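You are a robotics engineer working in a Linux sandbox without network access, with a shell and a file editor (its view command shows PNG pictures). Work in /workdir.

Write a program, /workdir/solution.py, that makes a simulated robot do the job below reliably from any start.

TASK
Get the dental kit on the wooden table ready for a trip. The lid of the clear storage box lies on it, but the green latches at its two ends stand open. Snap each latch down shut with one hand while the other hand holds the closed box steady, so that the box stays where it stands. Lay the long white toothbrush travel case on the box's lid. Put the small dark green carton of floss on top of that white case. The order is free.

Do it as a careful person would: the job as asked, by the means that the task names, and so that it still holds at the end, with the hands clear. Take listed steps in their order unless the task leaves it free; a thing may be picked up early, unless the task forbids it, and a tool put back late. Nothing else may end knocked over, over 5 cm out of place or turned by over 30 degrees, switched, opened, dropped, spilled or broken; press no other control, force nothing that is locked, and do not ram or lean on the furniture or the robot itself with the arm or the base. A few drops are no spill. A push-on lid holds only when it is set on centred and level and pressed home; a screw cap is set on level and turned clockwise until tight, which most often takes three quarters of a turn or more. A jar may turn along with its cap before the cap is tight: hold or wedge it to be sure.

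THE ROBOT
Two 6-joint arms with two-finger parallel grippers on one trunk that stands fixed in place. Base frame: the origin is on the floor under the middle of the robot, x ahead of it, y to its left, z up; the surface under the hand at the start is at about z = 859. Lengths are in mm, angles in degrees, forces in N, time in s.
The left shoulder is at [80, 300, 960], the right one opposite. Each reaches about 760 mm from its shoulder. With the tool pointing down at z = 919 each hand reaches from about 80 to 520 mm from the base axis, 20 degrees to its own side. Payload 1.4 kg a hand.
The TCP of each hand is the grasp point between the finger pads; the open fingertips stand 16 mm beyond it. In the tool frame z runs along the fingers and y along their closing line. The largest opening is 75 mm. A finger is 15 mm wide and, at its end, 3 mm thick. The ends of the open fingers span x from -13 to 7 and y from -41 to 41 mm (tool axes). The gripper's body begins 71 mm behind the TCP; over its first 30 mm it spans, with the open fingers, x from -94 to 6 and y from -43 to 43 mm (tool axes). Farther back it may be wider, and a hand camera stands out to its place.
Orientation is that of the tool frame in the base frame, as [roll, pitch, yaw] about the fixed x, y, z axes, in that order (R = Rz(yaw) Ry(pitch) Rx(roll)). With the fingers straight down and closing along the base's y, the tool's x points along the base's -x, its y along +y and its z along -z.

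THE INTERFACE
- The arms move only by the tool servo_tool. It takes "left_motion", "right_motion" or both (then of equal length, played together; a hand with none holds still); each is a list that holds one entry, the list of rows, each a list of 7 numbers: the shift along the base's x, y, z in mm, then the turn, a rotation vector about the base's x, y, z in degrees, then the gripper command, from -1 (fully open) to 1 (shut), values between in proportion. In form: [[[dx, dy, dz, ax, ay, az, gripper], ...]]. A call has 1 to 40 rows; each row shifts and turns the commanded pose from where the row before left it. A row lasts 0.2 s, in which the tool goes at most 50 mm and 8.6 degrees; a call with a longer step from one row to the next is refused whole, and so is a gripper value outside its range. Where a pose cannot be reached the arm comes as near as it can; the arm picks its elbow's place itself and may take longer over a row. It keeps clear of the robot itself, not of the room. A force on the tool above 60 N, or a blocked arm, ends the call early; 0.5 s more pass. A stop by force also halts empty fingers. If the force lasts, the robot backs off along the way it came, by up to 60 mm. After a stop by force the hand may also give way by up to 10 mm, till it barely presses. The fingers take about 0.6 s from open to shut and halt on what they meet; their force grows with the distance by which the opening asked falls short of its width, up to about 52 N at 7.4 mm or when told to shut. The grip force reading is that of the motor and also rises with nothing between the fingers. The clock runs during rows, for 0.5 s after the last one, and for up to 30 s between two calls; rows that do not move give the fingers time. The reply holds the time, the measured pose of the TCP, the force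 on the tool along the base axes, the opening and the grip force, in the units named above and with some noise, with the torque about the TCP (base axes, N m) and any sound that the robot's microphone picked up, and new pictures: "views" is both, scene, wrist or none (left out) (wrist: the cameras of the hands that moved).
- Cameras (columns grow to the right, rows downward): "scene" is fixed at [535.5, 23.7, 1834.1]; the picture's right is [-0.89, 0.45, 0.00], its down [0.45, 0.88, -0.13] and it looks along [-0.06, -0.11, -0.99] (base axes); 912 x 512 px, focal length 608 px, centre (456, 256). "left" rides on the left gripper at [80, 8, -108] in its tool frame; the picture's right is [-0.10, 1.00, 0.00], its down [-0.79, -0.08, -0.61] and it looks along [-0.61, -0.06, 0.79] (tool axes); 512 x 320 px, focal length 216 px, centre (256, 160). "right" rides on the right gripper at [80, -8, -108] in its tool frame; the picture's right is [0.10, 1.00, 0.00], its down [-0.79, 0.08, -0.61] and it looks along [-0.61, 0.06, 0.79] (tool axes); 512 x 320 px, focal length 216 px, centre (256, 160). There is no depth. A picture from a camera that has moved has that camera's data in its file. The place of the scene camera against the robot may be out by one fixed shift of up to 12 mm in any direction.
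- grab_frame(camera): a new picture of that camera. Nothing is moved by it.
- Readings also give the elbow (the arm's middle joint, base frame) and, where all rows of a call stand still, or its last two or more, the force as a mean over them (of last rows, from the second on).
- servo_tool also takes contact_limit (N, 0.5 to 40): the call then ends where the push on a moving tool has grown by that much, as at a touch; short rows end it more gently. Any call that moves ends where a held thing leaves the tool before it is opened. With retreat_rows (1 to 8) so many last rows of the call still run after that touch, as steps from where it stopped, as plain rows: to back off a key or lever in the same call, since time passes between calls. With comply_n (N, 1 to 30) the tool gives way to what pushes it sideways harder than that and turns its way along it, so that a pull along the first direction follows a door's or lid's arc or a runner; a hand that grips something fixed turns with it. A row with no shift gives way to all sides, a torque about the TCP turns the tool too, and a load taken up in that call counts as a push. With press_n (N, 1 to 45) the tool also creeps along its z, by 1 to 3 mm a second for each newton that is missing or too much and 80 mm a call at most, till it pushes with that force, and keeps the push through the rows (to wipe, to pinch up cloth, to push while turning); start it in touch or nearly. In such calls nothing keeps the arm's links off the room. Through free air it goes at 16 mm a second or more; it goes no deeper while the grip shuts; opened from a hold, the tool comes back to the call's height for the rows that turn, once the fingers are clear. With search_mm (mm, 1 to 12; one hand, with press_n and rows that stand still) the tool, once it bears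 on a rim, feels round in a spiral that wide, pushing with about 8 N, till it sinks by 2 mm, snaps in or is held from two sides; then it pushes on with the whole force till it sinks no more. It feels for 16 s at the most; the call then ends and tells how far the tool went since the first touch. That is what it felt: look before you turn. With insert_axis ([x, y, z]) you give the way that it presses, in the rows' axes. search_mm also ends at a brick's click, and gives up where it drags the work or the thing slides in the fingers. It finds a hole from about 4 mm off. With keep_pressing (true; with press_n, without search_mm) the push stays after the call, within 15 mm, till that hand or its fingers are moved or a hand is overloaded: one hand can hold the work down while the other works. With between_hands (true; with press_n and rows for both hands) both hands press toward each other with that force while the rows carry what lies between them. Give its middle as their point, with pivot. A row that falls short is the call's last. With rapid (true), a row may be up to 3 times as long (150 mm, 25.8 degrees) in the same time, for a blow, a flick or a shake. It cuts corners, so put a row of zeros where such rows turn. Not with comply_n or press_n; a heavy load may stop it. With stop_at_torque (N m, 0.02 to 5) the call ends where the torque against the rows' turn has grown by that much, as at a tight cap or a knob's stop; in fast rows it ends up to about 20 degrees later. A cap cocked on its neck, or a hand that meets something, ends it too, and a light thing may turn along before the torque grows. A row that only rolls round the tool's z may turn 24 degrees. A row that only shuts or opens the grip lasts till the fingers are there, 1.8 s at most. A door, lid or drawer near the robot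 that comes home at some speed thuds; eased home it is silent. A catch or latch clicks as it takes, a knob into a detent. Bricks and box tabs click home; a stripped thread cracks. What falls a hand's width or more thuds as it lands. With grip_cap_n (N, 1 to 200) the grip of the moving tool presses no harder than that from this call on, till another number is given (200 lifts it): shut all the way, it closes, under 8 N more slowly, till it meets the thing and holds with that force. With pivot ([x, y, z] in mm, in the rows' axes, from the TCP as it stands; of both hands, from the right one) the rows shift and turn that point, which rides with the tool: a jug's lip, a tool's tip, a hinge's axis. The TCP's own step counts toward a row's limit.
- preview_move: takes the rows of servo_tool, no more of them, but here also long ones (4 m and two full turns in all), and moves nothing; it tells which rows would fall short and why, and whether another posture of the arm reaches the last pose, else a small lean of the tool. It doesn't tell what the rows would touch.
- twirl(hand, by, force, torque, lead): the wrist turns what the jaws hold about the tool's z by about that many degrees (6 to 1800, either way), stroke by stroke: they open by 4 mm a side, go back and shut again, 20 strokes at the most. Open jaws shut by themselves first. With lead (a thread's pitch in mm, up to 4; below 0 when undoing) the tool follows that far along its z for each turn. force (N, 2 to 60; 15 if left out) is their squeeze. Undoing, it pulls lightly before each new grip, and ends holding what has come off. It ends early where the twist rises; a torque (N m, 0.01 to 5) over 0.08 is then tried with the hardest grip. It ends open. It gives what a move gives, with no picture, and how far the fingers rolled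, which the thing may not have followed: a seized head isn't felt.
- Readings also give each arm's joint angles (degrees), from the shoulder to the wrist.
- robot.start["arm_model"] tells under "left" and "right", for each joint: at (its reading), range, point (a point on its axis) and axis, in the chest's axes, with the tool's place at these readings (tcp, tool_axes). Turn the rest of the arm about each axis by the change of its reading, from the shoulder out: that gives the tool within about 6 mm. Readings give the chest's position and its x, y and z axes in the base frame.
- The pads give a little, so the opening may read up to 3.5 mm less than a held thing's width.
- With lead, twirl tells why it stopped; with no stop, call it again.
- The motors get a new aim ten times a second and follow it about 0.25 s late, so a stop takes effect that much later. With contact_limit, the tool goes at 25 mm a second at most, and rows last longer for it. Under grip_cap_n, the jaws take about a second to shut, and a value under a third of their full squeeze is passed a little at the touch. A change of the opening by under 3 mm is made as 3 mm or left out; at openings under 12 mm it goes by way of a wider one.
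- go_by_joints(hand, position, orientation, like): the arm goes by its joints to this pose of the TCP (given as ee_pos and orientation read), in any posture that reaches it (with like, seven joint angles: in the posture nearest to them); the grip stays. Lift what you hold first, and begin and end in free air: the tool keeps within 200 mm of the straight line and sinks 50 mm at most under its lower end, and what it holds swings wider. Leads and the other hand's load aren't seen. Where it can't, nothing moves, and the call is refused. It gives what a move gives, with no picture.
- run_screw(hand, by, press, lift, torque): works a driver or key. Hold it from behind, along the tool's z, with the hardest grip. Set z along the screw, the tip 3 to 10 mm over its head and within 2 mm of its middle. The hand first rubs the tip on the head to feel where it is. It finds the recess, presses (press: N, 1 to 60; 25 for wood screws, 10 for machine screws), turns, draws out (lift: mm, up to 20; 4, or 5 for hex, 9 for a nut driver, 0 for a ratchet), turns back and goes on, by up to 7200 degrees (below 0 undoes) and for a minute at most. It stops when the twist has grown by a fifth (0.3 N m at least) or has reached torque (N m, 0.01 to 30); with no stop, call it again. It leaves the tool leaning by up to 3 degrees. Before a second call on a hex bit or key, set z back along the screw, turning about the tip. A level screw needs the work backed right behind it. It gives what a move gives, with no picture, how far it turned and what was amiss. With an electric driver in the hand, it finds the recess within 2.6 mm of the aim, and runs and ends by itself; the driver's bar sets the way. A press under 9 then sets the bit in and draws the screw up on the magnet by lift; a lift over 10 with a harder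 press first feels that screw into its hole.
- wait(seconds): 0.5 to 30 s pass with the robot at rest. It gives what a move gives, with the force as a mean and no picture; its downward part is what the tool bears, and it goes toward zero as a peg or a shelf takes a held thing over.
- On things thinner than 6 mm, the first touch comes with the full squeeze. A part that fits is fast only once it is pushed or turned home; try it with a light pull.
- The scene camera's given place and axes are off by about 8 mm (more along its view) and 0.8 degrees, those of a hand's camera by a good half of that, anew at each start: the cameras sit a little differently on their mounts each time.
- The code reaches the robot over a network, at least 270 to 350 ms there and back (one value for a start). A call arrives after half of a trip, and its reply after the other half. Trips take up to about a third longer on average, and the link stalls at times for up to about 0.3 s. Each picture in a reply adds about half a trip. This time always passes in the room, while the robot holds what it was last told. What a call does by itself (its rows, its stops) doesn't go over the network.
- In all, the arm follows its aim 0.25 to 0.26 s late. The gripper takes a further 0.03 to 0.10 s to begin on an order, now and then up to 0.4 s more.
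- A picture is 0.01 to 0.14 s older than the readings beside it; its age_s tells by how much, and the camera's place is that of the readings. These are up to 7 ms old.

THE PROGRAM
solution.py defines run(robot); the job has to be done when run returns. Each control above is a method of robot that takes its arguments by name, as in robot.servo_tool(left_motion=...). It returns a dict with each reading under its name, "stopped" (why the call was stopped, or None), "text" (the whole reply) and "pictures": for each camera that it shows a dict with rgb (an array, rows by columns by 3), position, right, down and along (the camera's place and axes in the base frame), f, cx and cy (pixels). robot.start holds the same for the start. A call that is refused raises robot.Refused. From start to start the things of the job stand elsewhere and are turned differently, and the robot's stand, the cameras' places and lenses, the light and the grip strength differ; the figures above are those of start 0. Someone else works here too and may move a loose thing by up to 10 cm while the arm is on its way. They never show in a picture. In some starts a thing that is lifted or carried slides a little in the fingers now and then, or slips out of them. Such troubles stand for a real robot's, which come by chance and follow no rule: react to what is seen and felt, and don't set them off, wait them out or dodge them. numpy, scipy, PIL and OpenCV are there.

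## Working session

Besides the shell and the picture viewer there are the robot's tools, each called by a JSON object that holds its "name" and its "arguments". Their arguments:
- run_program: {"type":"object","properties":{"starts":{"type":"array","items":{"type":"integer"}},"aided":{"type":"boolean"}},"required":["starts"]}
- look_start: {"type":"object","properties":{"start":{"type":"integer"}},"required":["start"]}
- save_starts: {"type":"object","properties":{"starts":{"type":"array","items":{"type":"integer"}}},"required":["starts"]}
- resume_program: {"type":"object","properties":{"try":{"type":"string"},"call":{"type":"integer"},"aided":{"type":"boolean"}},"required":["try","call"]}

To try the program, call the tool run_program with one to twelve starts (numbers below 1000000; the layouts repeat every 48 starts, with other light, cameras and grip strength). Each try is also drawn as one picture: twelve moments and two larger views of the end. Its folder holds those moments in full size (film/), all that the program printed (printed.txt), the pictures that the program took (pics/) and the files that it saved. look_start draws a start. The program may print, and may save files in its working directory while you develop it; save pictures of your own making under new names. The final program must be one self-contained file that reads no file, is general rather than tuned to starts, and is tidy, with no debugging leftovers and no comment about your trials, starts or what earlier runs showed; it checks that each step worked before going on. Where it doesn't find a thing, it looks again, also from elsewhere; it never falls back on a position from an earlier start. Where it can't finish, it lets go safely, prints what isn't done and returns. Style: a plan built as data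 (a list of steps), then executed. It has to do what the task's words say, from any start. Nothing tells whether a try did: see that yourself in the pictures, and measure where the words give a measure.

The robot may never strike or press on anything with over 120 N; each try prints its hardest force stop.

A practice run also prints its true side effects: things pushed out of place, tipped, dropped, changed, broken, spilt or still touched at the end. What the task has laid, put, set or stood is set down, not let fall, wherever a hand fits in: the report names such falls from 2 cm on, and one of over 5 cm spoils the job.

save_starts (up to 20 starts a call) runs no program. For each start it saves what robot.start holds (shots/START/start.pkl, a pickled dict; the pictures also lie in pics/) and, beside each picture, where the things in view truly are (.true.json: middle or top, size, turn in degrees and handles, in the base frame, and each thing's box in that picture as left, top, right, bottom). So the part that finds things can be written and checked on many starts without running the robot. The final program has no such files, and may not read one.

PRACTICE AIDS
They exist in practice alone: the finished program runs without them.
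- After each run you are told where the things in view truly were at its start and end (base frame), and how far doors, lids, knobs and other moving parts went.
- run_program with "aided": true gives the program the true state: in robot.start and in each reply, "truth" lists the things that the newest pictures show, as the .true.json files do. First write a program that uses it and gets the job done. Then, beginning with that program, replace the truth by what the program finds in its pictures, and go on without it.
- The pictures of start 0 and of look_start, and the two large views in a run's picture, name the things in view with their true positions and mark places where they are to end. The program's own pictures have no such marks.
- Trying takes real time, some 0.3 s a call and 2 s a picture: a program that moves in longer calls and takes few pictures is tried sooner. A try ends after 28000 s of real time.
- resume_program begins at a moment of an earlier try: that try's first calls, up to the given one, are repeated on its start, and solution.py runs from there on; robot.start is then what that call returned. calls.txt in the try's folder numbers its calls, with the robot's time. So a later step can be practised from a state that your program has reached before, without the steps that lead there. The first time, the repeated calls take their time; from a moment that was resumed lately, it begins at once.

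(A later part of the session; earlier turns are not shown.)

```bash
cd /workdir && cat src/a_geom.py src/d_job.py
```

```text
"""Get the dental kit ready: shut both latches, lay the case on the lid, put the floss on the case.

One Kalman filter holds the places and sizes of the things together with the errors of the cameras
and the joints; it is fed by the outlines seen in the pictures. Hand poses are chosen by a search
over reach and clearance. Forces are made by commanding the soft joints beyond where they stand.
Units: mm, degrees, N.
"""
from contextlib import suppress
from dataclasses import dataclass, field
from itertools import product, takewhile

import cv2
import numpy as np
from scipy.spatial.distance import cdist
from scipy.spatial.transform import Rotation

PLAN = [
    dict(step="survey", goal="find the things"),
    dict(step="shut_latch", goal="snap the first latch shut", args=("latch A",)),
    dict(step="shut_latch", goal="snap the second latch shut", args=("latch B",)),
    dict(step="put", goal="lay the toothbrush case on the lid", args=("case", "box")),
    dict(step="put", goal="put the floss on the case", args=("floss", "case")),
    dict(step="withdraw", goal="take the hands clear and check the result"),
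]
ATTEMPTS, PASSES = 4, 2                               # of a step in a row, and through the plan

X, Y, Z = np.eye(3)
DOWN = np.diag([-1.0, 1.0, -1.0])
HANDS = ("left", "right")
OTHER = dict(left="right", right="left")

# First guesses (width, length, height), which the pictures then correct.
SIZES = dict(box=(160, 262, 81), lozenges=(24, 49.5, 41.5), floss=(29, 44, 19.3),
             case=(50.5, 194, 33), tester=(62, 89, 22))
TABLE_HEIGHT = 859
RAISED = dict(case=("box",), floss=("box", "case"))   # what a thing may lie on, besides the table
LEEWAY = dict(box=(38, 30, 200), case=(0, 55, 200))   # for what is set on a thing: across, along, turn
GRIP_FORCE = dict(case=16, floss=4)
DETENT_PUSHES = (4, 6, 9)                             # on an open latch, one after the other till it gives
# On a folded latch till it clicks: the force, and the share of the widest lead that it may take.
# The first one lasts; the robot itself ends the last one.
PUSHES = ((8, 0.65), (18, 1), (26, 1), (33, 1), (40, 1), (46, 1), (52, 1.35))
PUSH_DEPTHS = (20, 23)                                # below its hinge, for a level and for an upright finger
LATCH_END = {"latch A": 1, "latch B": -1}
HINGE_INSET = (3.4, 4.0)                              # from the lid's end and from its top
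LATCH_PLATE = ((-38.7, -2.5, 5), (38.7, 26.5, 8.5))   # of an open latch, from its hinge's middle

# Sections of a finger in the tool frame: z, back x, front x, thickness.
FINGER = np.array([(16, -4.8, 5.9, 2), (8, -9.9, 5.6, 3.8), (0, -16.3, 5.3, 5.6), (-8, -22.1, 5, 7),
                   (-17, -28.4, 4.8, 10.2), (-26, -34.9, 4.7, 14.2), (-36, -43, 4.6, 18.5),
                   (-46, -60, 4.5, 22.8), (-58, -90, 5, 24)])
PARKED = np.array([-27, -15, 106, 72, 90, 0.0])       # joint angles of an arm that is out of the way
LOOKOUTS = [(500, 220), (520, -220), (650, 150), (680, -150), (420, 60), (420, -60), (520, 380), (520, -400)]
STIFFNESS = np.array([80, 80, 80, 10, 10, 10])        # of the joints, N m per radian
WIDEST_LEAD = (265, 54, 29.2)                         # of a command: shift, turn, one joint; more counts as blocked


class Trouble(Exception):
    """A step has not worked."""


# ---------------------------------------------------------------- geometry

def norm(v):
    return np.linalg.norm(v, axis=-1)


def unit(v):
    return v / (norm(v)[..., None] + 1e-9)


def over(value, limit=0):
    return np.maximum(value - limit, 0)


def ramp(value, zero, one):
    return np.clip((value - zero) / (one - zero), 0, 1)


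def rot(axis, degrees):
    """Rotation matrices about one unit axis."""
    angle, cross = np.radians(degrees)[..., None, None], np.cross(np.eye(3), axis)
    return np.eye(3) + np.sin(angle) * cross + (1 - np.cos(angle)) * (cross @ cross)


def spin(vector):
    """Rotation matrices of rotation vectors."""
    return Rotation.from_rotvec(np.radians(vector)).as_matrix()


def heading(v):
    return np.degrees(np.arctan2(v[..., 1], v[..., 0]))


def apply(axes, v):
    return (axes @ v[..., None])[..., 0]


def placed(points, origin, axes):
    """Points given in a frame, in that frame's parent."""
    return origin[..., None, :] + points @ np.swapaxes(axes, -1, -2)


def corners(low, high):
    return np.array([[x, y, z] for x in (low[0], high[0]) for y in (low[1], high[1])
                     for z in (low[2], high[2])], float)


def rounded_bar():
    """The toothbrush case at unit size: a rounded section and chamfered ends."""
    angle = np.radians(np.arange(7.5, 360, 15))
    x, z = (np.sign(v) * abs(v) ** (2 / 3.5) for v in (np.cos(angle), np.sin(angle)))
    return np.concatenate([np.c_[x * width, np.full(len(x), end * length), 0.5 + z * height] for end in (1, -1)
                           for width, length, height in ((0.5, 0.487, 0.5), (0.45, 0.5, 0.42))])


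BRICK = corners((-0.5, -0.5, 0), (0.5, 0.5, 1))
BAR = rounded_bar()


def block_distance(points, block):
    """Signed distance of points from a block, given as (middle of its foot, axes, size)."""
    origin, axes, size = block
    beyond = abs((points - origin) @ axes - Z * size / 2) - size / 2
    return norm(over(beyond)) + np.minimum(beyond.max(-1), 0)


def fingertip(finger):
    """In the tool frame: the tip of the shut fingers (0) or of one of the open ones (1, -1)."""
    return np.array([0.5, 38.5 * finger, 14])


def hand_balls(opening):
    """Groups of balls (x, y, z, radius) in the tool frame: two fingers, body, camera."""
    z, back, front, thick = FINGER.T
    radius = thick / 2
    fingers = [np.concatenate([np.c_[x, side * (opening / 2 + radius), z - 1, radius]
                               for x in (back + radius, front - radius)]) for side in (1, -1)]
    reach = max(opening / 2 + 12, 30)
    body = [(x, y, -76, 20) for x in (-8, -44, -80) for y in (-reach, 0, reach)] + [(-44, 0, -125, 38)]
    camera = [(15, 0, -122, 18), (50, 0, -122, 18), (88, 0, -119, 29)]
    return fingers + [np.array(body, float), np.array(camera, float)]


def minimise(cost, centre, spread, count=1500, rounds=8):
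    """Random search that breeds the best rows of parameters; returns the best row and its cost."""
    rng = np.random.default_rng(0)
    centre, spread = np.array(centre, float), np.array(spread, float)
    rows = np.vstack([centre, centre + spread * rng.uniform(-1, 1, (count, len(centre)))])
    costs = cost(rows)
    for k in range(rounds):
        best = np.argsort(costs)[:max(2, count // 60 >> k)]
        new = rows[rng.choice(best, count // 4)]
        new = new + rng.normal(size=new.shape) * spread * 0.2 * 0.68 ** k
        new = np.clip(new, centre - spread, centre + spread)
        rows, costs = np.vstack([rows[best], new]), np.r_[costs[best], cost(new)]
    return rows[costs.argmin()], costs.min()


class Arm:
    """Kinematics of one arm; all methods take stacks of joint angles or poses."""
    SHOULDER, UPPER, FOREARM, DROP = 20, 264, np.array([245, 0, 60.0]), 74
    TOOL = np.array([44, 0, 166.3])

    def __init__(self, hand, start):
        model = start["arm_model"][hand]
        points = np.array(model["point"]) + start["chest position"]
        self.side = 1 if hand == "right" else -1
        self.base = np.r_[points[0, :2], points[1, 2]]
        self.low, self.high = np.delete(model["range"], 2, 0).T
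        self.straight = np.degrees(np.arctan2(self.FOREARM[2], self.FOREARM[0]))
        self.low[2] = self.straight + 8

    def chain(self, q):
        """Shoulder, elbow, wrist joint, wrist centre and tool axes."""
        swing = rot(Z, self.side * q[..., 0])
        upper, fore, wrist = (swing @ rot(Y, q[..., 1:2 + k].sum(-1) - 90 * k) for k in range(3))
        shoulder = self.base + swing @ X * self.SHOULDER
        elbow = shoulder + upper @ Z * self.UPPER
        joint = elbow + fore @ self.FOREARM
        axes = wrist @ rot(X, self.side * (90 - q[..., 4])) @ rot(Z, -self.side * q[..., 5]) @ DOWN
        return shoulder, elbow, joint, joint - wrist @ Z * self.DROP, axes

    def pose(self, q):
        *_, centre, axes = self.chain(q)
        return centre + axes @ self.TOOL, axes

    def solve(self, tcp, axes):
        """Joint angles of a pose; beyond reach the elbow's angle goes on falling below its limit."""
        centre = tcp - axes @ self.TOOL - self.base
        swing = heading(centre)
        wrist = rot(Z, -swing) @ axes @ DOWN
        pitch = np.arctan2(wrist[..., 0, 2], wrist[..., 2, 2])
        lean, roll = np.arcsin(np.clip(wrist[..., 1, 2], -1, 1)), np.arctan2(wrist[..., 1, 0], wrist[..., 1, 1])
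        out = norm(centre[..., :2]) + self.DROP * np.sin(pitch) - self.SHOULDER
        up = centre[..., 2] + self.DROP * np.cos(pitch)
        upper, fore = self.UPPER, norm(self.FOREARM)
        cosine = (out ** 2 + up ** 2 - upper ** 2 - fore ** 2) / (2 * upper * fore)
        bend = np.arccos(np.clip(cosine, -1, 1)) - 2 * over(cosine, 1)
        lift = np.arctan2(out, up) - np.arctan2(fore * np.sin(bend), upper + fore * np.cos(bend))
        lift, bend, pitch, lean, roll = np.degrees(np.broadcast_arrays(lift, bend, pitch, lean, roll))
        bend = bend + self.straight
        return np.stack([self.side * swing, lift, bend, pitch - lift - bend + 180,
                         90 + self.side * lean, -self.side * roll], -1)

    def within_reach(self, q):
        """Joint angles that come as near as may be to those of a pose beyond reach."""
        return q + over(self.low[2] - 2 - q[..., 2:3]) * [0, -0.5, 1, -0.5, 0, 0]

    def pushing(self, q, tip, force):
        """The command under which a fingertip that is held at q pushes with this force."""
        tcp, axes = self.pose(q[..., None, :] + np.vstack([np.zeros(6), 0.01 * np.eye(6)]))
        tip = tcp + axes @ tip
        torque = (tip[..., 1:, :] - tip[..., :1, :]) @ force / np.radians(0.01) / 1000
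        return q + np.degrees(torque / STIFFNESS)

    def wind_up(self, q, tip, force):
        """The share of the widest allowed lead that this push takes."""
        command = self.pushing(q, tip, force)
        (tcp, axes), (aim, aim_axes) = self.pose(q), self.pose(command)
        turn = np.degrees(np.arccos(np.clip(((axes * aim_axes).sum((-1, -2)) - 1) / 2, -1, 1)))
        return (np.stack([norm(aim - tcp), turn, abs(command - q).max(-1)], -1) / WIDEST_LEAD).max(-1)

    def balls(self, q, hand):
        """Centres and radii of the hand's balls, followed by those along the arm."""
        shoulder, elbow, joint, centre, axes = self.chain(q)
        across = rot(Z, self.side * q[..., 0]) @ Y
        motor, arch = 64 * np.cross(across, unit(joint - centre)), 20 * np.cross(unit(joint - elbow), across)
        links = [centre, centre + motor, joint + 0.8 * motor, joint, *np.linspace(joint, elbow, 5)[1:4] + arch,
                 elbow, (elbow + shoulder) / 2]
        tool = placed(hand[:, :3], centre + axes @ self.TOOL, axes)
        return np.concatenate([tool, np.stack(links, -2)], -2), np.r_[hand[:, 3], 44, 40, 36, 46, 40, 42, 52, 55, 45]


# ---------------------------------------------------------------- the job

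class Job:
    """The steps of the plan. Each checks its own result and raises Trouble if that is not right."""

    def __init__(self, robot):
        self.body = Body(robot)
        self.world = self.body.world
        self.planner = Planner(self.world)
        self.troubles = Trouble, robot.Refused
        self.done, self.unseen, self.taken_at = set(), set(SIZES), {}
        self.lookouts = iter(LOOKOUTS * ATTEMPTS)
        self.deeper, self.share = dict.fromkeys(LATCH_END, 0), 1      # learnt from pushes that fail

    def travel(self, hand, goal, step=35):
        body = self.body
        body.follow(hand, self.planner.route(hand, body.true(hand), goal, body.openings[hand],
                                             body.true(OTHER[hand]))[1:], step)

    def shift(self, hand, goal, within=None):
        """Move a hand a short way to a place, turning it only as far as its reach needs."""
        arm, start = self.body.arms[hand], self.body.true(hand)
        tcp, axes = arm.pose(start)

        def cost(q):
            there, turned = arm.pose(q)
            return (norm(there - goal) / 2) ** 2 + 100 * ((turned - axes) ** 2).sum((1, 2)) + self.planner.strain(hand, q)

        end = minimise(cost, start, np.full(6, 2 + norm(goal - tcp) / 3), 1500, 12)[0]
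        self.body.follow(hand, np.linspace(start, end, 4)[1:], 18, within)

    def rise(self, hand, height):
        """Lift a hand while drawing it back along its fingers."""
        tcp, axes = self.world.tool(hand, self.body.joints)
        self.shift(hand, tcp + height * unit(Z - axes[:, 2]))

    def parked(self, hand):
        return norm(self.body.joints[hand] - PARKED) < 5

    def park(self, *hands):
        for hand in hands:
            if not self.parked(hand):
                self.travel(hand, PARKED + self.world.joint_error(hand))

    def look(self, hand, name, may_be_hidden=False):
        """Take a picture in which a thing must be found, where it was or anywhere else."""
        shot = self.body.shoot(hand)
        seen = self.world.observe(shot, [name])[name]
        if not (seen or (seen is None and may_be_hidden) or self.world.find(name, shot)):
            raise Trouble(f"the {name} is not seen where it was")

    def view(self, hand, points, distance, seen_from=()):
        self.travel(hand, self.planner.view(hand, points, self.body.true(OTHER[hand]), distance, seen_from))
        return self.body.shoot(hand)

    def search(self, *needed):
        """See all things with the scene camera; for a needed one that it misses, look over the table with the hands."""
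        def take_in(shot):
            seen = self.world.observe(shot, self.unseen)
            from_below = sorted(self.unseen, key=lambda name: (len(RAISED.get(name, ())), name))
            self.unseen -= {name for name in from_below if seen.get(name) or self.world.find(name, shot)}

        self.park(*HANDS)
        self.unseen = set(SIZES)
        take_in(self.body.shoot("scene"))
        while self.unseen.intersection(needed):
            spot = next(self.lookouts, None)
            if not spot:
                raise Trouble(f"the {min(self.unseen.intersection(needed))} is nowhere to be seen")
            hand = "left" if spot[1] > 0 else "right"
            self.park(OTHER[hand])
            take_in(self.view(hand, [*spot, self.world.top("table")] + BRICK * [200, 200, 0], 330))

    def need(self, *names):
        if self.unseen.intersection(names):
            self.search(*names)

    def survey(self):
        """Find the things, and show them to each hand from two sides, which measures that arm's errors too."""
        world = self.world
        for hand in HANDS:
            if not self.parked(hand):
                self.rise(hand, 130)
        self.search("box", *GRIP_FORCE)
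        for hand, arm in self.body.arms.items():
            name = min(GRIP_FORCE, key=lambda name: norm(world.block(name)[0] - arm.base))
            latch = min(LATCH_END, key=lambda latch: norm(world.hinge(latch)[0] - arm.base))
            points = np.vstack([placed(BRICK * size, origin, axes)
                                for origin, axes, size in (world.block(name), world.plate(latch, 90))])
            eyes = []
            for _ in range(4):
                shot = self.view(hand, points, 270, eyes)
                seen = world.observe(shot, [name])
                eyes.append(world.camera(shot)[0])
                for other in SIZES:
                    if other not in seen or (other == name and not seen[name]):
                        world.find(other, shot)
                if len(eyes) > 1 and seen["box"]:
                    break
            self.park(hand)

    def stroke(self, way, *end):
        return self.planner.latch_stroke(way.pusher, way.latch, way.finger, way.push, *end)

    def hold_box(self, way):
        """Bring the pusher over the latch and set the holder down on the lid."""
        body, world, planner = self.body, self.world, self.planner
        if planner.arm_gap(way.pusher, self.stroke(way), body.true(way.holder)).min() < 50:
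            self.park(way.holder)
        body.fingers(way.pusher, 75 * abs(way.finger))
        body.fingers(way.holder, 0)
        self.travel(way.pusher, self.stroke(way)[0])
        seen = [world.observe(body.shoot(way.pusher), ["box"])["box"]]
        self.travel(way.holder, planner.lid_touch(way.holder, way.latch, way.hold)[0])
        for hand in (way.holder, way.pusher):
            if hand == way.pusher:
                body.follow(hand, self.stroke(way)[1], 12)
            seen.append(world.observe(body.shoot(hand))["box"])
            if False in seen[-2:] and True not in seen[-2:]:
                raise Trouble("the box is not seen where it was")
        body.follow(way.holder, planner.lid_touch(way.holder, way.latch, way.hold)[1:], 10)
        for force in (7, 16):
            body.drive(body.pressing(way.holder, 0, -force * Z), 10)

    def start_latch(self, way):
        """Take the open latch down out of its detent, bearing on it harder if it holds the fingertip up."""
        body, arm = self.body, self.body.arms[way.pusher]
        _, above, touch, past = self.stroke(way)[:4]
        body.follow(way.pusher, above, 12, within=4)
        body.follow(way.pusher, [touch, past], 5)
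        for force in (*DETENT_PUSHES, None):
            if body.place(way.pusher)[2] < arm.pose(past)[0][2] + 9:
                return
            if force:
                body.drive(body.pressing(way.pusher, way.finger, -force * Z), 8, rest=1, and_back=True)
        raise Trouble("the latch does not fold")

    def fold_latch(self, way):
        """Fold the latch on till the fingertip lies against it, anew if that is too near the hinge."""
        body, arm = self.body, self.body.arms[way.pusher]
        depth = np.interp(-leaning(way.push)[2, 2], (0, 1), PUSH_DEPTHS) + self.deeper[way.latch]
        height = arm.pose(self.stroke(way, depth)[-1])[0][2]
        depth -= over(arm.pose(self.stroke(way)[3])[0][2] - body.place(way.pusher)[2])
        for count in range(3):
            if count:
                body.follow(way.pusher, self.stroke(way)[3], 8)
            body.follow(way.pusher, self.stroke(way, depth, 2)[4:], 3)
            too_high = body.place(way.pusher)[2] - height
            if too_high < 3 or body.clicked:
                return
            depth += min(too_high - 1, 5)

    def snap_latch(self, way):
        """Lean on the folded latch and give it ever harder pushes till it clicks; the holder pushes against that."""
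        body, axes = self.body, self.world.hinge(way.latch)[1]
        shut = body.arms[way.pusher].pose(self.stroke(way)[-1])[0]
        places = []
        for strength, utmost in PUSHES:
            push, hold = latch_forces(axes[:, 1], strength, self.share)
            try:
                body.drive(body.pressing(way.pusher, way.finger, push, utmost)
                           | body.pressing(way.holder, 0, hold, min(utmost, 0.94)), 15, rest=3, and_back=bool(places))
            except Trouble:
                if not body.clicked:
                    raise
            if body.clicked:
                return
            places.append(np.array([body.place(way.pusher), body.place(way.holder)]) @ axes)
            (aside, _, up), (_, forward, _) = places[-1] - places[0]
            if up > 6 or abs(aside) > 20:
                self.deeper[way.latch] += 3
                raise Trouble("the finger slides off the latch")
            if abs(forward) > 10:
                self.share *= 0.75 if forward > 0 else 1.25
                raise Trouble("the hold on the box slips")
            if len(places) == len(PUSHES) - 1:
                self.deeper[way.latch] += -4 if (shut - body.place(way.pusher)) @ axes[:, 1] > 6 else 3
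        raise Trouble("the latch has not clicked")

    def leave_latch(self, way):
        """Ease off with both hands; take the pusher out and up, farther out if the latch catches it; let the box go."""
        body, outward = self.body, self.world.hinge(way.latch)[1][:, 1]
        body.drive(body.pressing(way.pusher, way.finger, 0 * Z) | body.pressing(way.holder, 0, -16 * Z), 20)
        touch = body.arms[way.pusher].pose(self.stroke(way)[-1])[0]
        for room in (12 if way.latch in self.done else 22, 30, 42):
            self.shift(way.pusher, touch + room * outward, within=4)
            self.shift(way.pusher, touch + room * outward + 60 * Z)
            if body.place(way.pusher)[2] > touch[2] + 42:
                break
        body.follow(way.holder, self.planner.lid_touch(way.holder, way.latch, way.hold)[::-1], 15)
        self.world.doubt("box", (2, 2, 0, 0, 0, 1))

    def shut_latch(self, latch):
        """One hand holds the box by its lid while the other folds the latch down and pushes till it clicks."""
        world = self.world
        if latch in self.done:
            return
        self.need("box")
        way = self.planner.latching(latch)
        self.hold_box(way)
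        try:
            self.start_latch(way)
            self.fold_latch(way)
            if not self.body.clicked:
                self.snap_latch(way)
            self.done.add(latch)
        finally:
            world.assume(world.at[latch], *((0, 2) if latch in self.done else (30, 30)))
            self.leave_latch(way)

    def lies_on(self, name, target):
        """Whether a thing is believed to lie well inside the top of another."""
        origin, axes, size = self.world.block(target)
        offset = abs((self.world.block(name)[0] - origin) @ axes)[:2]
        return self.world.things[name].support == target and bool((offset < size[:2] * [0.3, 0.38]).all())

    def check_held(self, hand, name):
        origin, axes, size = self.world.block(name)
        if not -7 < self.body.openings[hand] - size[abs(axes[1]).argmax()] < 5:
            raise Trouble(f"the {name} is not squarely between the fingers")

    def reach_for(self, name, target):
        """Bring open fingers round a thing in a way that suits its target, looking on the way.
        Returns the hand, or None if the thing has been moved meanwhile."""
        body, world, planner = self.body, self.world, self.planner
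        origin, axes, size = world.block(name)
        ways = [(hand, quarter) for hand, arm in body.arms.items() for quarter in range(4)
                if size[1 - quarter % 2] < 60 and arm.side * origin[1] < 120]
        (cost, row), hand, quarter = min(((planner.transfer(hand, name, target, quarter), hand, quarter)
                                          for hand, quarter in ways), key=lambda way: way[0][0])
        if cost > 1000:
            raise Trouble(f"the {name} cannot be reached")
        grip, opening = planner.grip(name, quarter, row)
        self.park(OTHER[hand])
        body.fingers(hand, opening)
        self.travel(hand, planner.taking(hand, name, grip)[0])
        for stage in range(3):
            if stage:
                body.follow(hand, planner.taking(hand, name, grip)[1:stage + 1], 10, within=2)
            self.look(hand, name, may_be_hidden=stage == 2)
            place, turn, shape = world.block(name)
            if norm(place - origin) > 8 or norm(np.cross(turn[0], axes[0])) > 0.1 or abs(shape[2] - size[2]) > 4:
                if stage:
                    self.rise(hand, 50)
                return None
            origin = place
        return hand

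    def pick(self, name, target):
        """Take a thing and lift it; returns the hand."""
        body, world = self.body, self.world
        hand = next(filter(None, (self.reach_for(name, target) for _ in range(4))), None)
        if not hand:
            raise Trouble(f"the {name} does not stay in one place")
        body.fingers(hand, 0, GRIP_FORCE[name])
        self.taken_at[hand] = body.true(hand), world.things[name].support
        world.hold(name, hand, body.joints)
        self.check_held(hand, name)
        self.rise(hand, 40)
        self.check_held(hand, name)
        return hand

    def release(self, hand, name, support):
        """Open the fingers from a thing that stands on its support, and draw the hand back."""
        body, world = self.body, self.world
        origin, axes, _ = world.block(name, None, body.joints)
        world.lay(name, support, origin, heading(axes[:, 1]) - 90, 4)
        body.fingers(hand, body.openings[hand] + 22, GRIP_FORCE[name])
        self.rise(hand, 60)

    def put(self, name, target):
        """Carry a thing over its target, lower it there and let go."""
        body, world, planner = self.body, self.world, self.planner
        self.need(name, target)
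        if name in self.done and self.lies_on(name, target):
            return
        if target != "box" and not self.lies_on(target, "box"):
            raise Trouble(f"the {target} is not in its place")
        hand = self.pick(name, target)

        def above(*heights):
            return planner.lowering(hand, name, target, row, heights)

        shot = body.shoot("scene")
        if world.observe(shot, [target])[target] is False:
            world.find(target, shot)
        row = planner.setting(hand, name, target)
        self.travel(hand, above(35)[0], 22)
        self.check_held(hand, name)
        world.observe(body.shoot(hand), [name])
        body.follow(hand, above(12), 6, within=2)
        world.observe(body.shoot(hand), [name])
        self.check_held(hand, name)
        body.follow(hand, above(10, -3), 4)
        self.check_held(hand, name)
        self.release(hand, name, target)
        self.done.add(name)
        self.search(name, target)
        if not self.lies_on(name, target):
            raise Trouble(f"the {name} does not lie well on the {target}")

    def withdraw(self):
        """With the hands parked, see once more that everything is as asked."""
        self.search("box", *GRIP_FORCE)
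        self.park(*HANDS)
        self.world.find("box", self.body.shoot("scene"))
        for entry in PLAN:
            args = entry.get("args")
            if entry["step"] == "put" and not self.lies_on(*args):
                raise Trouble("the {} is not on the {}".format(*args))
            if entry["step"] == "shut_latch" and self.world.get(*args)[0] > 35:
                self.done.discard(*args)
                raise Trouble("a latch stands open")

    def make_safe(self):
        """After trouble: stop pressing, put back what is still held, and take the hands away."""
        body, world = self.body, self.world
        body.drive({hand: [body.joints[hand]] for hand in HANDS}, 15, rest=4)
        for hand, arm in body.arms.items():
            name = next((name for name, thing in world.things.items() if thing.support == hand), None)
            if name:
                grasp, support = self.taken_at[hand]
                tcp, axes = arm.pose(grasp)
                if body.openings[hand] > 8 and norm(arm.pose(body.true(hand))[0] - tcp) > 8:
                    self.travel(hand, arm.solve(tcp + 15 * (Z - axes[:, 2]), axes), 20)
                    body.follow(hand, grasp, 5)
                self.release(hand, name, support)
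            elif not self.parked(hand):
                self.rise(hand, 60)
        self.park(*HANDS)

    def attempt(self, step, *args):
        """Try a step a few times, making safe and looking afresh in between; returns what stood in its way."""
        for count in range(ATTEMPTS):
            self.planner.wariness = min(15 * count, 30)
            try:
                return step(*args)
            except self.troubles as trouble:
                last, self.unseen = trouble, set(SIZES)
            for _ in range(ATTEMPTS):
                with suppress(*self.troubles):
                    self.make_safe()
                    break
        return last


def run(robot):
    job = Job(robot)
    for _ in range(PASSES):
        troubles = {entry["goal"]: job.attempt(getattr(job, entry["step"]), *entry.get("args", ())) for entry in PLAN}
        if not any(troubles.values()):
            return
    for goal, trouble in troubles.items():
        if trouble:
            print(f"Not done: {goal} ({trouble})")
```

```bash
cd /workdir && cat src/b_vision.py
```

```text
# ---------------------------------------------------------------- seeing

OUTLINE_POINTS = 56
WOOD = np.array([0.75, 0.60, 0.38])
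# After balancing on the wood: the hue, the departures from it and the saturations at which likeness is 0 and 1.
COLOURS = dict(box=(76, (27, 15), (0.36, 0.58)), floss=(137, (42, 24), (0.28, 0.56)),
               shaded_floss=(112, (50, 34), (0.15, 0.35)),
               lozenges=(4, (18, 10), (0.58, 0.76)), tester=(44, (15, 7), (0.6, 0.76)))


def sample(image, pixels):
    """The image's values at pixels (..., 2) that lie between the grid's points."""
    flat = pixels.reshape(len(pixels), -1, 2).astype(np.float32)
    values = cv2.remap(image, flat, None, cv2.INTER_LINEAR, borderMode=cv2.BORDER_REPLICATE)
    return values.reshape(pixels.shape[:-1] + image.shape[2:])


def fill_hull(image, pixels, value):
    if len(pixels):
        hull = cv2.convexHull(np.clip(pixels * 8, -8e4, 8e4).astype(np.int32))
        cv2.fillConvexPoly(image, hull, value, shift=3)


def match(evidence, outlines, rim):
    """At each pixel: how well the evidence fills these outlines, laid around it, and ends there."""
    half = np.minimum(abs(np.vstack(outlines)).max(0) + rim + 1, 400).astype(int)
    inside = np.zeros(2 * half[::-1] + 1, np.float32)
    for outline in outlines:
        fill_hull(inside, outline + half, 1)
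    around = cv2.dilate(inside, cv2.getStructuringElement(cv2.MORPH_ELLIPSE, (2 * rim + 1,) * 2)) - inside
    kernel = 0.6 * inside / (inside.sum() + 1) - 0.4 * around / (around.sum() + 1)
    return cv2.filter2D(evidence, -1, kernel, borderType=cv2.BORDER_CONSTANT)


class Shot:
    """A picture with the readings at its time, and how much each pixel looks like each thing."""

    def __init__(self, camera, picture, joints, openings):
        self.camera, self.joints, self.openings = camera, joints, openings
        self.origin = np.array(picture["position"])
        self.axes = Rotation.from_matrix(np.c_[picture["right"], picture["down"], picture["along"]]).as_matrix()
        self.focal, self.middle = picture["f"], np.array([picture["cx"], picture["cy"]]) - 0.5
        rgb = cv2.GaussianBlur(np.asarray(picture["rgb"], np.float32) / 255, (0, 0), 0.6)
        hue, saturation, value = cv2.split(cv2.cvtColor(rgb, cv2.COLOR_RGB2HSV))
        wood = rgb[(abs(hue - 39) < 17) & (abs(saturation - 0.55) < 0.2) & (value > 0.3)]
        if len(wood) > 2000:
            rgb *= WOOD / np.median(wood[wood[:, 0] >= np.median(wood[:, 0])], 0)
        hue, saturation, value = cv2.split(cv2.cvtColor(rgb, cv2.COLOR_RGB2HSV))
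        self.tones = np.sqrt(rgb)
        self.likeness = {}
        for name, (middle, departures, saturations) in COLOURS.items():
            like = (ramp(abs((hue - middle + 180) % 360 - 180), *departures) * ramp(saturation, *saturations)
                    * ramp(value, 0.04, 0.1))
            self.likeness[name] = cv2.morphologyEx(like, cv2.MORPH_CLOSE, np.ones((5, 5)))
        shaded = 0.42 * self.likeness.pop("shaded_floss") * ramp(value, 0.58, 0.45)
        self.likeness["floss"] = np.maximum(self.likeness["floss"], shaded)
        self.likeness["case"] = ramp(saturation, 0.42, 0.25) * ramp(value, 0.25, 0.42)
        if camera == "scene":
            self.likeness["case"] *= 0.5 + 0.5 * ramp(value, 0.62, 0.8)
        self.likeness["fingers"] = ramp(value, 0.42, 0.24)


@dataclass
class Thing:
    support: str = "table"      # the table, another thing or a hand
    attitude: np.ndarray = field(default_factory=lambda: np.eye(3))


@dataclass
class Fit:
    share: float                # of the visible outline that lies on edges in the picture
    weakest: float              # the same of the whole outline, for the part that has least of it
    cover: float                # how much of the thing's colour there is inside it
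    surprise: float             # squared standard deviations from what was believed
    mean: np.ndarray
    covariance: np.ndarray

    def good(self, share=0.58):
        return bool(self.share > share and self.cover > 0.22 and self.surprise < 30)

    def merit(self):
        return self.share - 0.01 * self.surprise


class World:
    """What is believed about the things, the cameras and the joints. Methods that take a state
    work on stacks of states as well."""

    def __init__(self, arms, shots):
        self.arms, self.things, self.mounts = arms, {}, {}
        sizes = dict(table=1, scene=8, **{name: 1 for name in LATCH_END}, **{name: 9 for name in SIZES})
        for hand in HANDS:
            sizes.update({hand: 8, hand + " joints": 6, hand + " slack": 6})
        sizes["shade"] = 1
        ends = np.cumsum(list(sizes.values()))
        self.at = {name: np.arange(end - size, end) for (name, size), end in zip(sizes.items(), ends)}
        self.mean, self.covariance = np.zeros(ends[-1]), np.zeros((ends[-1], ends[-1]))
        self.assume(self.at["table"], TABLE_HEIGHT, 8)
        # A camera's errors: shift, turn, focal length, and the pixels by which outlines swell.
        self.assume(self.at["scene"], 0, [10, 10, 12, 0.7, 0.7, 0.7, 0.005, 0.4])
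        for name, size in SIZES.items():
            self.assume(self.at[name][6:], size, np.array(size) * (0.01 if name == "box" else 0.025))
        for name in LATCH_END:
            self.assume(self.at[name], 90, 3)
        for hand, arm in arms.items():
            shot = shots[hand]
            q = shot.joints[hand]
            tcp, axes = arm.pose(q)
            self.mounts[hand] = (shot.origin - tcp) @ axes, axes.T @ shot.axes
            self.assume(self.at[hand], 0, [3.5, 3.5, 3.5, 0.5, 0.5, 0.5, 0.008, 0.4])
            # The joints are off by degrees, yet together they move the tool by millimetres only.
            lever = (arm.pose(q + np.eye(6))[0] - tcp) / 9
            block = np.ix_(*[self.at[hand + " joints"]] * 2)
            self.covariance[block] = np.linalg.inv(np.diag(np.array([1, 2.5, 3, 3.5, 2, 2]) ** -2) + lever @ lever.T)

    def assume(self, index, mean, deviation):
        """Start some entries of the state afresh."""
        self.mean[index] = mean
        self.covariance[index] = self.covariance[:, index] = 0
        self.covariance[index, index] = np.square(deviation)

    def get(self, name, state=None):
        return (self.mean if state is None else state)[..., self.at[name]]

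    def joint_error(self, hand, state=None):
        return self.get(hand + " joints", state) + self.get(hand + " slack", state)

    def top(self, name, state=None):
        if name == "table":
            return self.get(name, state)[..., 0]
        values = self.get(name, state)
        return self.top(self.things[name].support, state) + values[..., 2] + values[..., 8]

    def block(self, name, state=None, joints=None):
        """Middle of the foot, axes and size of a thing; of a held one in the tool frame, unless joints are given."""
        thing, values = self.things[name], self.get(name, state)
        origin, axes = values[..., :3], spin(values[..., 3:6]) @ thing.attitude
        if thing.support not in HANDS:
            origin = origin + self.top(thing.support, state)[..., None] * Z
        elif joints:
            tcp, tool = self.tool(thing.support, joints, state)
            origin, axes = tcp + apply(tool, origin), tool @ axes
        return origin, axes, values[..., 6:]

    def tool(self, hand, joints, state=None):
        return self.arms[hand].pose(joints[hand] + self.joint_error(hand, state))

    def hinge(self, latch, state=None):
        """A latch's hinge: its middle, and axes with x along it, y away from the box and z up."""
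        origin, axes, size = self.block("box", state)
        axes = axes * [LATCH_END[latch], LATCH_END[latch], 1]
        return origin + apply(axes, size * [0, 0.5, 1] - [0, *HINGE_INSET]), axes

    def plate(self, latch, angle):
        """The block of a latch that stands open by this angle."""
        (origin, axes), (low, high) = self.hinge(latch), np.array(LATCH_PLATE)
        axes = axes @ rot(X, angle - 90)
        return origin + axes @ [0, (low[1] + high[1]) / 2, low[2]], axes, high - low

    def obstacles(self, but=()):
        """Blocks around all that lies about, by name."""
        blocks = {name: self.block(name) for name, thing in self.things.items() if thing.support not in HANDS}
        if "box" in blocks:
            blocks.update({latch: self.plate(latch, self.get(latch)[0]) for latch in LATCH_END})
        return {name: block for name, block in blocks.items() if name not in but}

    def beneath(self, name, places):
        """What a thing would lie on at each of these places."""
        supports = np.full(places.shape[:-1], "table")
        for below in takewhile(name.__ne__, ("box", "case")):
            if below in self.obstacles():
                origin, axes, size = self.block(below)
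                supports[(abs((places - origin)[..., :2] @ axes[:2, :2]) < size[:2] / 2).all(-1)] = below
        return supports

    def lay(self, name, support, place, yaw, doubt):
        """Believe that a thing lies on a support, at about this place and turn."""
        self.things[name] = Thing(support, rot(Z, yaw))
        self.assume(self.at[name][:6], [*place[:2], 0, 0, 0, 0], [doubt, doubt, 0.5, 0.3, 0.3, min(doubt, 10)])

    def hold(self, name, hand, joints):
        """Believe that a thing has been taken between the fingers."""
        (origin, axes, size), (tcp, tool) = self.block(name), self.tool(hand, joints)
        foot = (origin - tcp) @ tool
        foot[1] = -axes[:, 2] @ tool[:, 1] * size[2] / 2
        self.things[name] = Thing(hand, tool.T @ axes)
        self.assume(self.at[name][:6], [*foot, 0, 0, 0], [2, 1, 2, 3, 3, 3])

    def doubt(self, name, deviation):
        """Allow for a thing having shifted and turned by about this much."""
        index = self.at[name][:6]
        self.covariance[index, index] += np.square(deviation)

    def points(self, part, shot, state=None):
        """The corners of a part; of a finger, the line that the hand's camera sees as its outline."""
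        if part in LATCH_END:
            origin, axes = self.hinge(part, state)
            return placed(corners(*LATCH_PLATE), origin, axes @ rot(X, self.get(part, state)[..., 0] - 90))
        if part in SIZES:
            origin, axes, size = self.block(part, state, shot.joints)
            return placed((BAR if part == "case" else BRICK) * size[..., None, :], origin, axes)
        z, back, front, thick = FINGER.T
        line = np.vstack([np.c_[front, thick, z][-2::-1], np.c_[back, 0 * z, z][:-3]])
        line = (line + Y * shot.openings[shot.camera] / 2) * [1, 1 if part == "finger A" else -1, 1]
        return placed(line, *self.tool(shot.camera, shot.joints, state))

    def camera(self, shot, state=None):
        error = self.get(shot.camera, state)
        origin, axes = self.mounts.get(shot.camera, (shot.origin, shot.axes))
        origin, axes = origin + error[..., :3], spin(error[..., 3:6]) @ axes
        if shot.camera in HANDS:
            tcp, tool = self.tool(shot.camera, shot.joints, state)
            origin, axes = tcp + apply(tool, origin), tool @ axes
        return origin, axes, shot.focal * (1 + error[..., 6])

    def project(self, points, shot, state=None):
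        """Pixels and depths of points."""
        origin, axes, focal = self.camera(shot, state)
        local = (points - origin[..., None, :]) @ axes
        return local[..., :2] / np.maximum(local[..., 2:], 5) * focal[..., None, None] + shot.middle, local[..., 2]

    def clear_of_robot(self, shot):
        """1 where no part of the robot may be in the picture, else 0."""
        clear = np.zeros(shot.tones.shape[:2], np.float32)
        clear[3:-3, 3:-3] = 1
        rays = unit(np.vstack([corners((-1, -1, -1), (1, 1, 1)), np.eye(3), -np.eye(3)]))
        for hand, arm in self.arms.items():
            groups = hand_balls(shot.openings[hand])
            centres, radii = arm.balls(shot.joints[hand] + self.joint_error(hand), np.vstack(groups))
            shells = centres[:, None] + rays * (1.1 * radii + (1.5 if hand == shot.camera else 10))[:, None, None]
            *pieces, links = np.split(shells, np.cumsum([len(group) for group in groups]))
            pieces = pieces[:3] if hand == shot.camera else pieces + [links[k:k + 2] for k in range(len(links) - 1)]
            for piece in pieces:
                pixels, depth = self.project(piece.reshape(-1, 3), shot)
                fill_hull(clear, pixels[depth > 10], 0)
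        return clear

    def clear_view(self, part, shot):
        """1 where nothing may stand before the part in the picture, else 0."""
        if part.startswith("finger"):
            return np.ones(shot.tones.shape[:2], np.float32)
        clear, eye = self.clear_of_robot(shot), self.camera(shot)[0]
        middle = self.points(part, shot).mean(0)
        for other in [*self.things, *(LATCH_END if "box" in self.things else ())]:
            points = self.points(other, shot)
            if other == "box" and part in LATCH_END:
                points = points - 12 * Z
            origin, axes, size = self.obstacles()[other] if other in LATCH_END else self.block(other, None, shot.joints)
            local = (points - origin) @ axes
            nearest = origin + axes @ np.clip((middle - origin) @ axes, local.min(0), local.max(0))
            if other != part and (eye - nearest) @ (nearest - middle) > 0:
                pixels, depth = self.project(points, shot)
                fill_hull(clear, pixels if depth.max() > 10 else [], 0)
        return clear

    def outline(self, part, shot, state):
        """Evenly spread places on a part's outline: their weights on its points, pixels and outward normals."""
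        pixels, depth = self.project(self.points(part, shot, state), shot, state)
        if part.startswith("finger"):
            first, second = np.arange(len(pixels) - 1), np.arange(1, len(pixels))
        else:
            first = cv2.convexHull(pixels.astype(np.float32), returnPoints=False).ravel()
            second = np.roll(first, -1)
        sides = pixels[second] - pixels[first]
        run = np.r_[0, np.cumsum(norm(sides))]
        way = (np.arange(OUTLINE_POINTS) + 0.5) / OUTLINE_POINTS * run[-1]
        k = np.searchsorted(run, way) - 1
        share = ((way - run[k]) / norm(sides)[k])[:, None]
        weights = np.eye(len(pixels))[first[k]] * (1 - share) + np.eye(len(pixels))[second[k]] * share
        places, normals = weights @ pixels, unit(sides[k])[:, ::-1] * [1, -1]
        normals *= np.sign(((places - pixels.mean(0)) * normals).sum())
        weights = weights / np.maximum(depth, 5)
        return weights / weights.sum(1, keepdims=True), places, normals

    def likely_shift(self, part, colour, shot, clear, states):
        """The shift in the picture that lays the part on its colour, within what the belief allows."""
        pixels = self.project(self.points(part, shot, states), shot, states)[0]
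        middle = np.clip(pixels[0].mean(0), 0, np.array(clear.shape[::-1]) - 1).round()
        moves = (pixels[1:] - pixels[0]).mean(1) / 1e-3
        precision = np.linalg.inv(moves.T @ moves + 2 * np.eye(2))
        score = match((2 * shot.likeness[colour] - 1) * clear, [pixels[0] - middle], 5)
        shifts = np.dstack(np.meshgrid(*map(np.arange, clear.shape[::-1]))) - middle
        far = ((shifts @ precision) * shifts).sum(-1)
        return shifts.reshape(-1, 2)[np.argmax(score - 0.012 * far - (far > 25))]

    @staticmethod
    def edges(places, normals, reach, colour, shot, clear):
        """Along each normal the best edge that has the colour inside: its pixel, whether one was found,
        and whether the place is in view."""
        steps = np.arange(-reach - 3, reach + 3.1, 0.5)
        lines = places[:, None] + steps[:, None] * normals[:, None]
        strip = lines[:, :, None] + (normals[:, ::-1] * [1, -1])[:, None, None] * np.array([[-1], [0], [1]])
        tones, likeness = sample(shot.tones, strip).mean(2), sample(shot.likeness[colour], strip).mean(2)
        k = np.arange(6, len(steps) - 6)
        inside, outside = (np.mean([likeness[:, k + side * d] for d in (3, 4, 5, 6)], 0) for side in (-1, 1))
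        slope = norm(tones[:, k + 2] - tones[:, k - 2])
        score = slope * (0.2 + 0.2 * ramp(inside, 0.1, 0.5) + 0.6 * ramp(inside - outside, 0.05, 0.5))
        score *= ramp(inside - outside, -0.3, -0.05)
        best = (score * (1 - 0.4 * (steps[k] / reach) ** 2)).argmax(1)
        near = abs(np.arange(len(k)) - best[:, None]) <= 3
        peak = np.take_along_axis(score, best[:, None], 1)
        weights = over(score - 0.6 * peak) * near + 1e-9
        found = places + normals * (weights @ steps[k] / weights.sum(1))[:, None]
        in_view = sample(clear, np.stack([places - 2 * normals, places + 2 * normals], 1)).min(1) > 0.9
        return found, in_view & (peak[:, 0] > 0.03) & (sample(clear, found[:, None])[:, 0] > 0.9), in_view

    def fit(self, name, shot, offset=0):
        """The belief as it would be with this thing's outline in this picture; None if that is out of view.
        The search for the outline starts offset pixels beside its likeliest place."""
        parts = dict(box=list(LATCH_END), fingers=["finger A", "finger B"]).get(name, [name])
        self.assume(self.at["shade"], 0, 1.2 * (name == "case"))    # which takes a rim off a round thing's outline
        values, vectors = np.linalg.eigh(self.covariance)
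        root = (vectors * np.sqrt(over(values))).T
        nudges = np.vstack([np.zeros(len(root)), 1e-3 * root])
        views = {}
        for part in parts:
            if self.project(self.points(part, shot), shot)[1].min() > 15:
                clear = self.clear_view(part, shot)
                if sample(clear, self.outline(part, shot, self.mean)[1][:, None]).mean() > 0.3:
                    views[part] = clear, self.likely_shift(part, name, shot, clear, self.mean + nudges) + offset
        if not views:
            return None
        change = np.zeros(len(root))
        for turn, (reach, tolerance) in enumerate(((7, 4), (6, 2.5), (4, 1.5), (3, 1))):
            targets = []
            for part, (clear, shift) in views.items():
                weights, places, normals = self.outline(part, shot, self.mean + change @ root)
                found, valid, in_view = self.edges(places + shift * (turn == 0), normals, reach, name, shot, clear)
                targets.append((part, weights[in_view], normals[in_view], found[in_view], valid[in_view]))
            valid = np.concatenate([target[-1] for target in targets])
            if len(valid) < 12:
                return None
            for _ in range(3):
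                states, misses, noise = self.mean + change @ root + nudges, [], []
                for part, weights, normals, found, _ in targets:
                    pixels, depth = self.project(weights @ self.points(part, shot, states), shot, states)
                    scale = shot.focal / np.maximum(depth[0], 15)
                    swell = self.get(shot.camera, states)[:, 7:] - self.get("shade", states) * scale
                    misses.append(((pixels - found) * normals).sum(-1) + swell)
                    noise.append(np.hypot(1.0, 0.6 * scale))
                misses = np.hstack(misses) / np.concatenate(noise)
                slopes = (misses[1:] - misses[0]) / 1e-3
                trust = 0.4 * valid / (1 + (misses[0] / tolerance) ** 2) ** 2
                information = (slopes * trust) @ slopes.T + np.eye(len(root))
                change -= np.linalg.solve(information, slopes @ (trust * misses[0]) + change)
        mean, colours = self.mean + change @ root, [0]
        for part, (clear, _) in views.items():
            inside = np.zeros_like(clear)
            fill_hull(inside, self.outline(part, shot, mean)[1], 1)
            colours.extend(shot.likeness[name][inside * clear > 0])
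        hits = valid & (abs(misses[0]) < 1.3)
        owners = np.repeat(list(views), [len(target[-1]) for target in targets])
        return Fit(hits.mean(), min(hits[owners == part].sum() for part in parts) / OUTLINE_POINTS, np.mean(colours),
                   change @ change, mean, root.T @ np.linalg.solve(information, root))

    def confirm(self, name, shot, may_have_moved=False):
        """Take in a thing's outline. True if it is about where believed, False if not, None if the view is too poor."""
        fit = self.fit(name, shot)
        if fit and fit.share < 0.72 and shot.camera in HANDS:
            others = (self.fit(name, shot, offset) for offset in ((5, 0), (-5, 0), (0, 5), (0, -5)))
            fit = next((other for other in others if other and other.good() and other.share > 0.78), fit)
        if fit and may_have_moved:
            before = self.covariance.copy()
            self.doubt(name, (7, 0, 6, 3, 12, 3) if self.things[name].support in HANDS else (20, 20, 0, 0, 0, 10))
            moved, self.covariance = self.fit(name, shot), before
            if moved and moved.good() and moved.merit() > fit.merit() + 0.06:
                fit = moved
        if not (fit and fit.good()):
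            return False if fit and not fit.good(0.4) else None
        if name in self.obstacles() and self.things[name].support != self.beneath(name, self.get(name, fit.mean)[:3]):
            return False
        self.mean, self.covariance = fit.mean, fit.covariance
        return True

    def observe(self, shot, loose=()):
        """Take in a picture, last of all the things that may have moved; tells of each what confirm tells."""
        if shot.camera in HANDS:
            self.assume(self.at[shot.camera + " slack"], 0, [0.25, 0.25, 0.3, 0.4, 0.4, 0.4])
            if shot.openings[shot.camera] > 70:
                self.confirm("fingers", shot)
        names = sorted(self.things, key=lambda name: (name in loose and name != "box", list(SIZES).index(name)))
        return {name: self.confirm(name, shot, name in loose) for name in names}

    def candidates(self, name, support, shot, yaws):
        """The likeliest places and turns of a thing on a support, from the picture seen as if from above."""
        cell = 3
        self.lay(name, support, (0, 0), 0, 0)
        shapes = [self.points(part, shot) for part in (LATCH_END if name == "box" else [name])]
        grid = np.dstack(np.broadcast_arrays(*np.meshgrid(np.arange(200, 950, cell), np.arange(-600, 600, cell)),
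                                             np.mean(shapes, (0, 1))[2]))
        pixels, depth = self.project(grid, shot)
        evidence = sample((2 * shot.likeness[name] - 1) * self.clear_of_robot(shot), pixels) * (depth > 20)
        scores = np.array([match(evidence, [(shape @ rot(Z, yaw).T)[:, :2] / cell for shape in shapes], 4)
                           for yaw in yaws])
        score, found = scores.max(0), []
        grazing = unit(self.camera(shot)[0] - grid)[..., 2] < 0.45
        score[grazing | (self.beneath(name, grid) != support)] = 0
        for _ in range(3):
            index = np.unravel_index(score.argmax(), score.shape)
            if score[index] > (0.45 if shot.camera in HANDS else 0.3):
                found.append((score[index], grid[index], yaws[scores[(slice(None), *index)].argmax()]))
            score[norm(grid - grid[index]) < 40] = 0
        return found

    def variants(self, name):
        """Other ways in which a thing may be now: a handicap, and what to assume."""
        if name == "box":
            index = np.concatenate([self.at[latch] for latch in LATCH_END])
            return [(0.1, (index, angles, 20)) for angles in product((10, 80), repeat=2)]
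        small, middle, long = np.sort(self.get(name)[6:])
        faces = [(middle, long, small), (small, long, middle), (small, middle, long)][:3 if long < 70 else 2]
        return [(0.15 if size[2] > small else -0.1, (self.at[name][6:], size, 0.7)) for size in faces
                if name in GRIP_FORCE and size[2] != self.get(name)[8]]

    def find(self, name, shot):
        """Search a picture for a thing, wherever and however it lay before."""
        before = best = self.mean.copy(), self.covariance.copy(), dict(self.things)
        last_yaw = heading(self.block(name)[1][:, 0]) if name in self.things else 0
        variants, turns, best_score = [(0, ([], 0, 0))] + self.variants(name), [0], 0
        if shot.camera in HANDS:
            turns = range(0, 180, 30) if max(SIZES[name]) < 70 else (0, -10, 10)
        for support in ["table"] + [below for below in RAISED.get(name, ()) if below in self.obstacles()]:
            self.mean, self.covariance = before[0].copy(), before[1].copy()
            candidates = self.candidates(name, support, shot, last_yaw + np.arange(-90, 90, 6))
            for (score, place, yaw), (handicap, assumed), turn in product(candidates, variants, turns):
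                self.mean, self.covariance = before[0].copy(), before[1].copy()
                self.assume(*assumed)
                self.lay(name, support, place, yaw + turn, 60)
                fit = self.fit(name, shot)
                if fit and fit.good() and fit.share > 0.68 and fit.weakest > 0.27 and fit.cover > 0.46:
                    score += fit.merit() + 0.5 * fit.cover - handicap
                    if score > best_score:
                        best_score, best = score, (fit.mean, fit.covariance, dict(self.things))
        self.mean, self.covariance, self.things = best
        return best_score > 0
```

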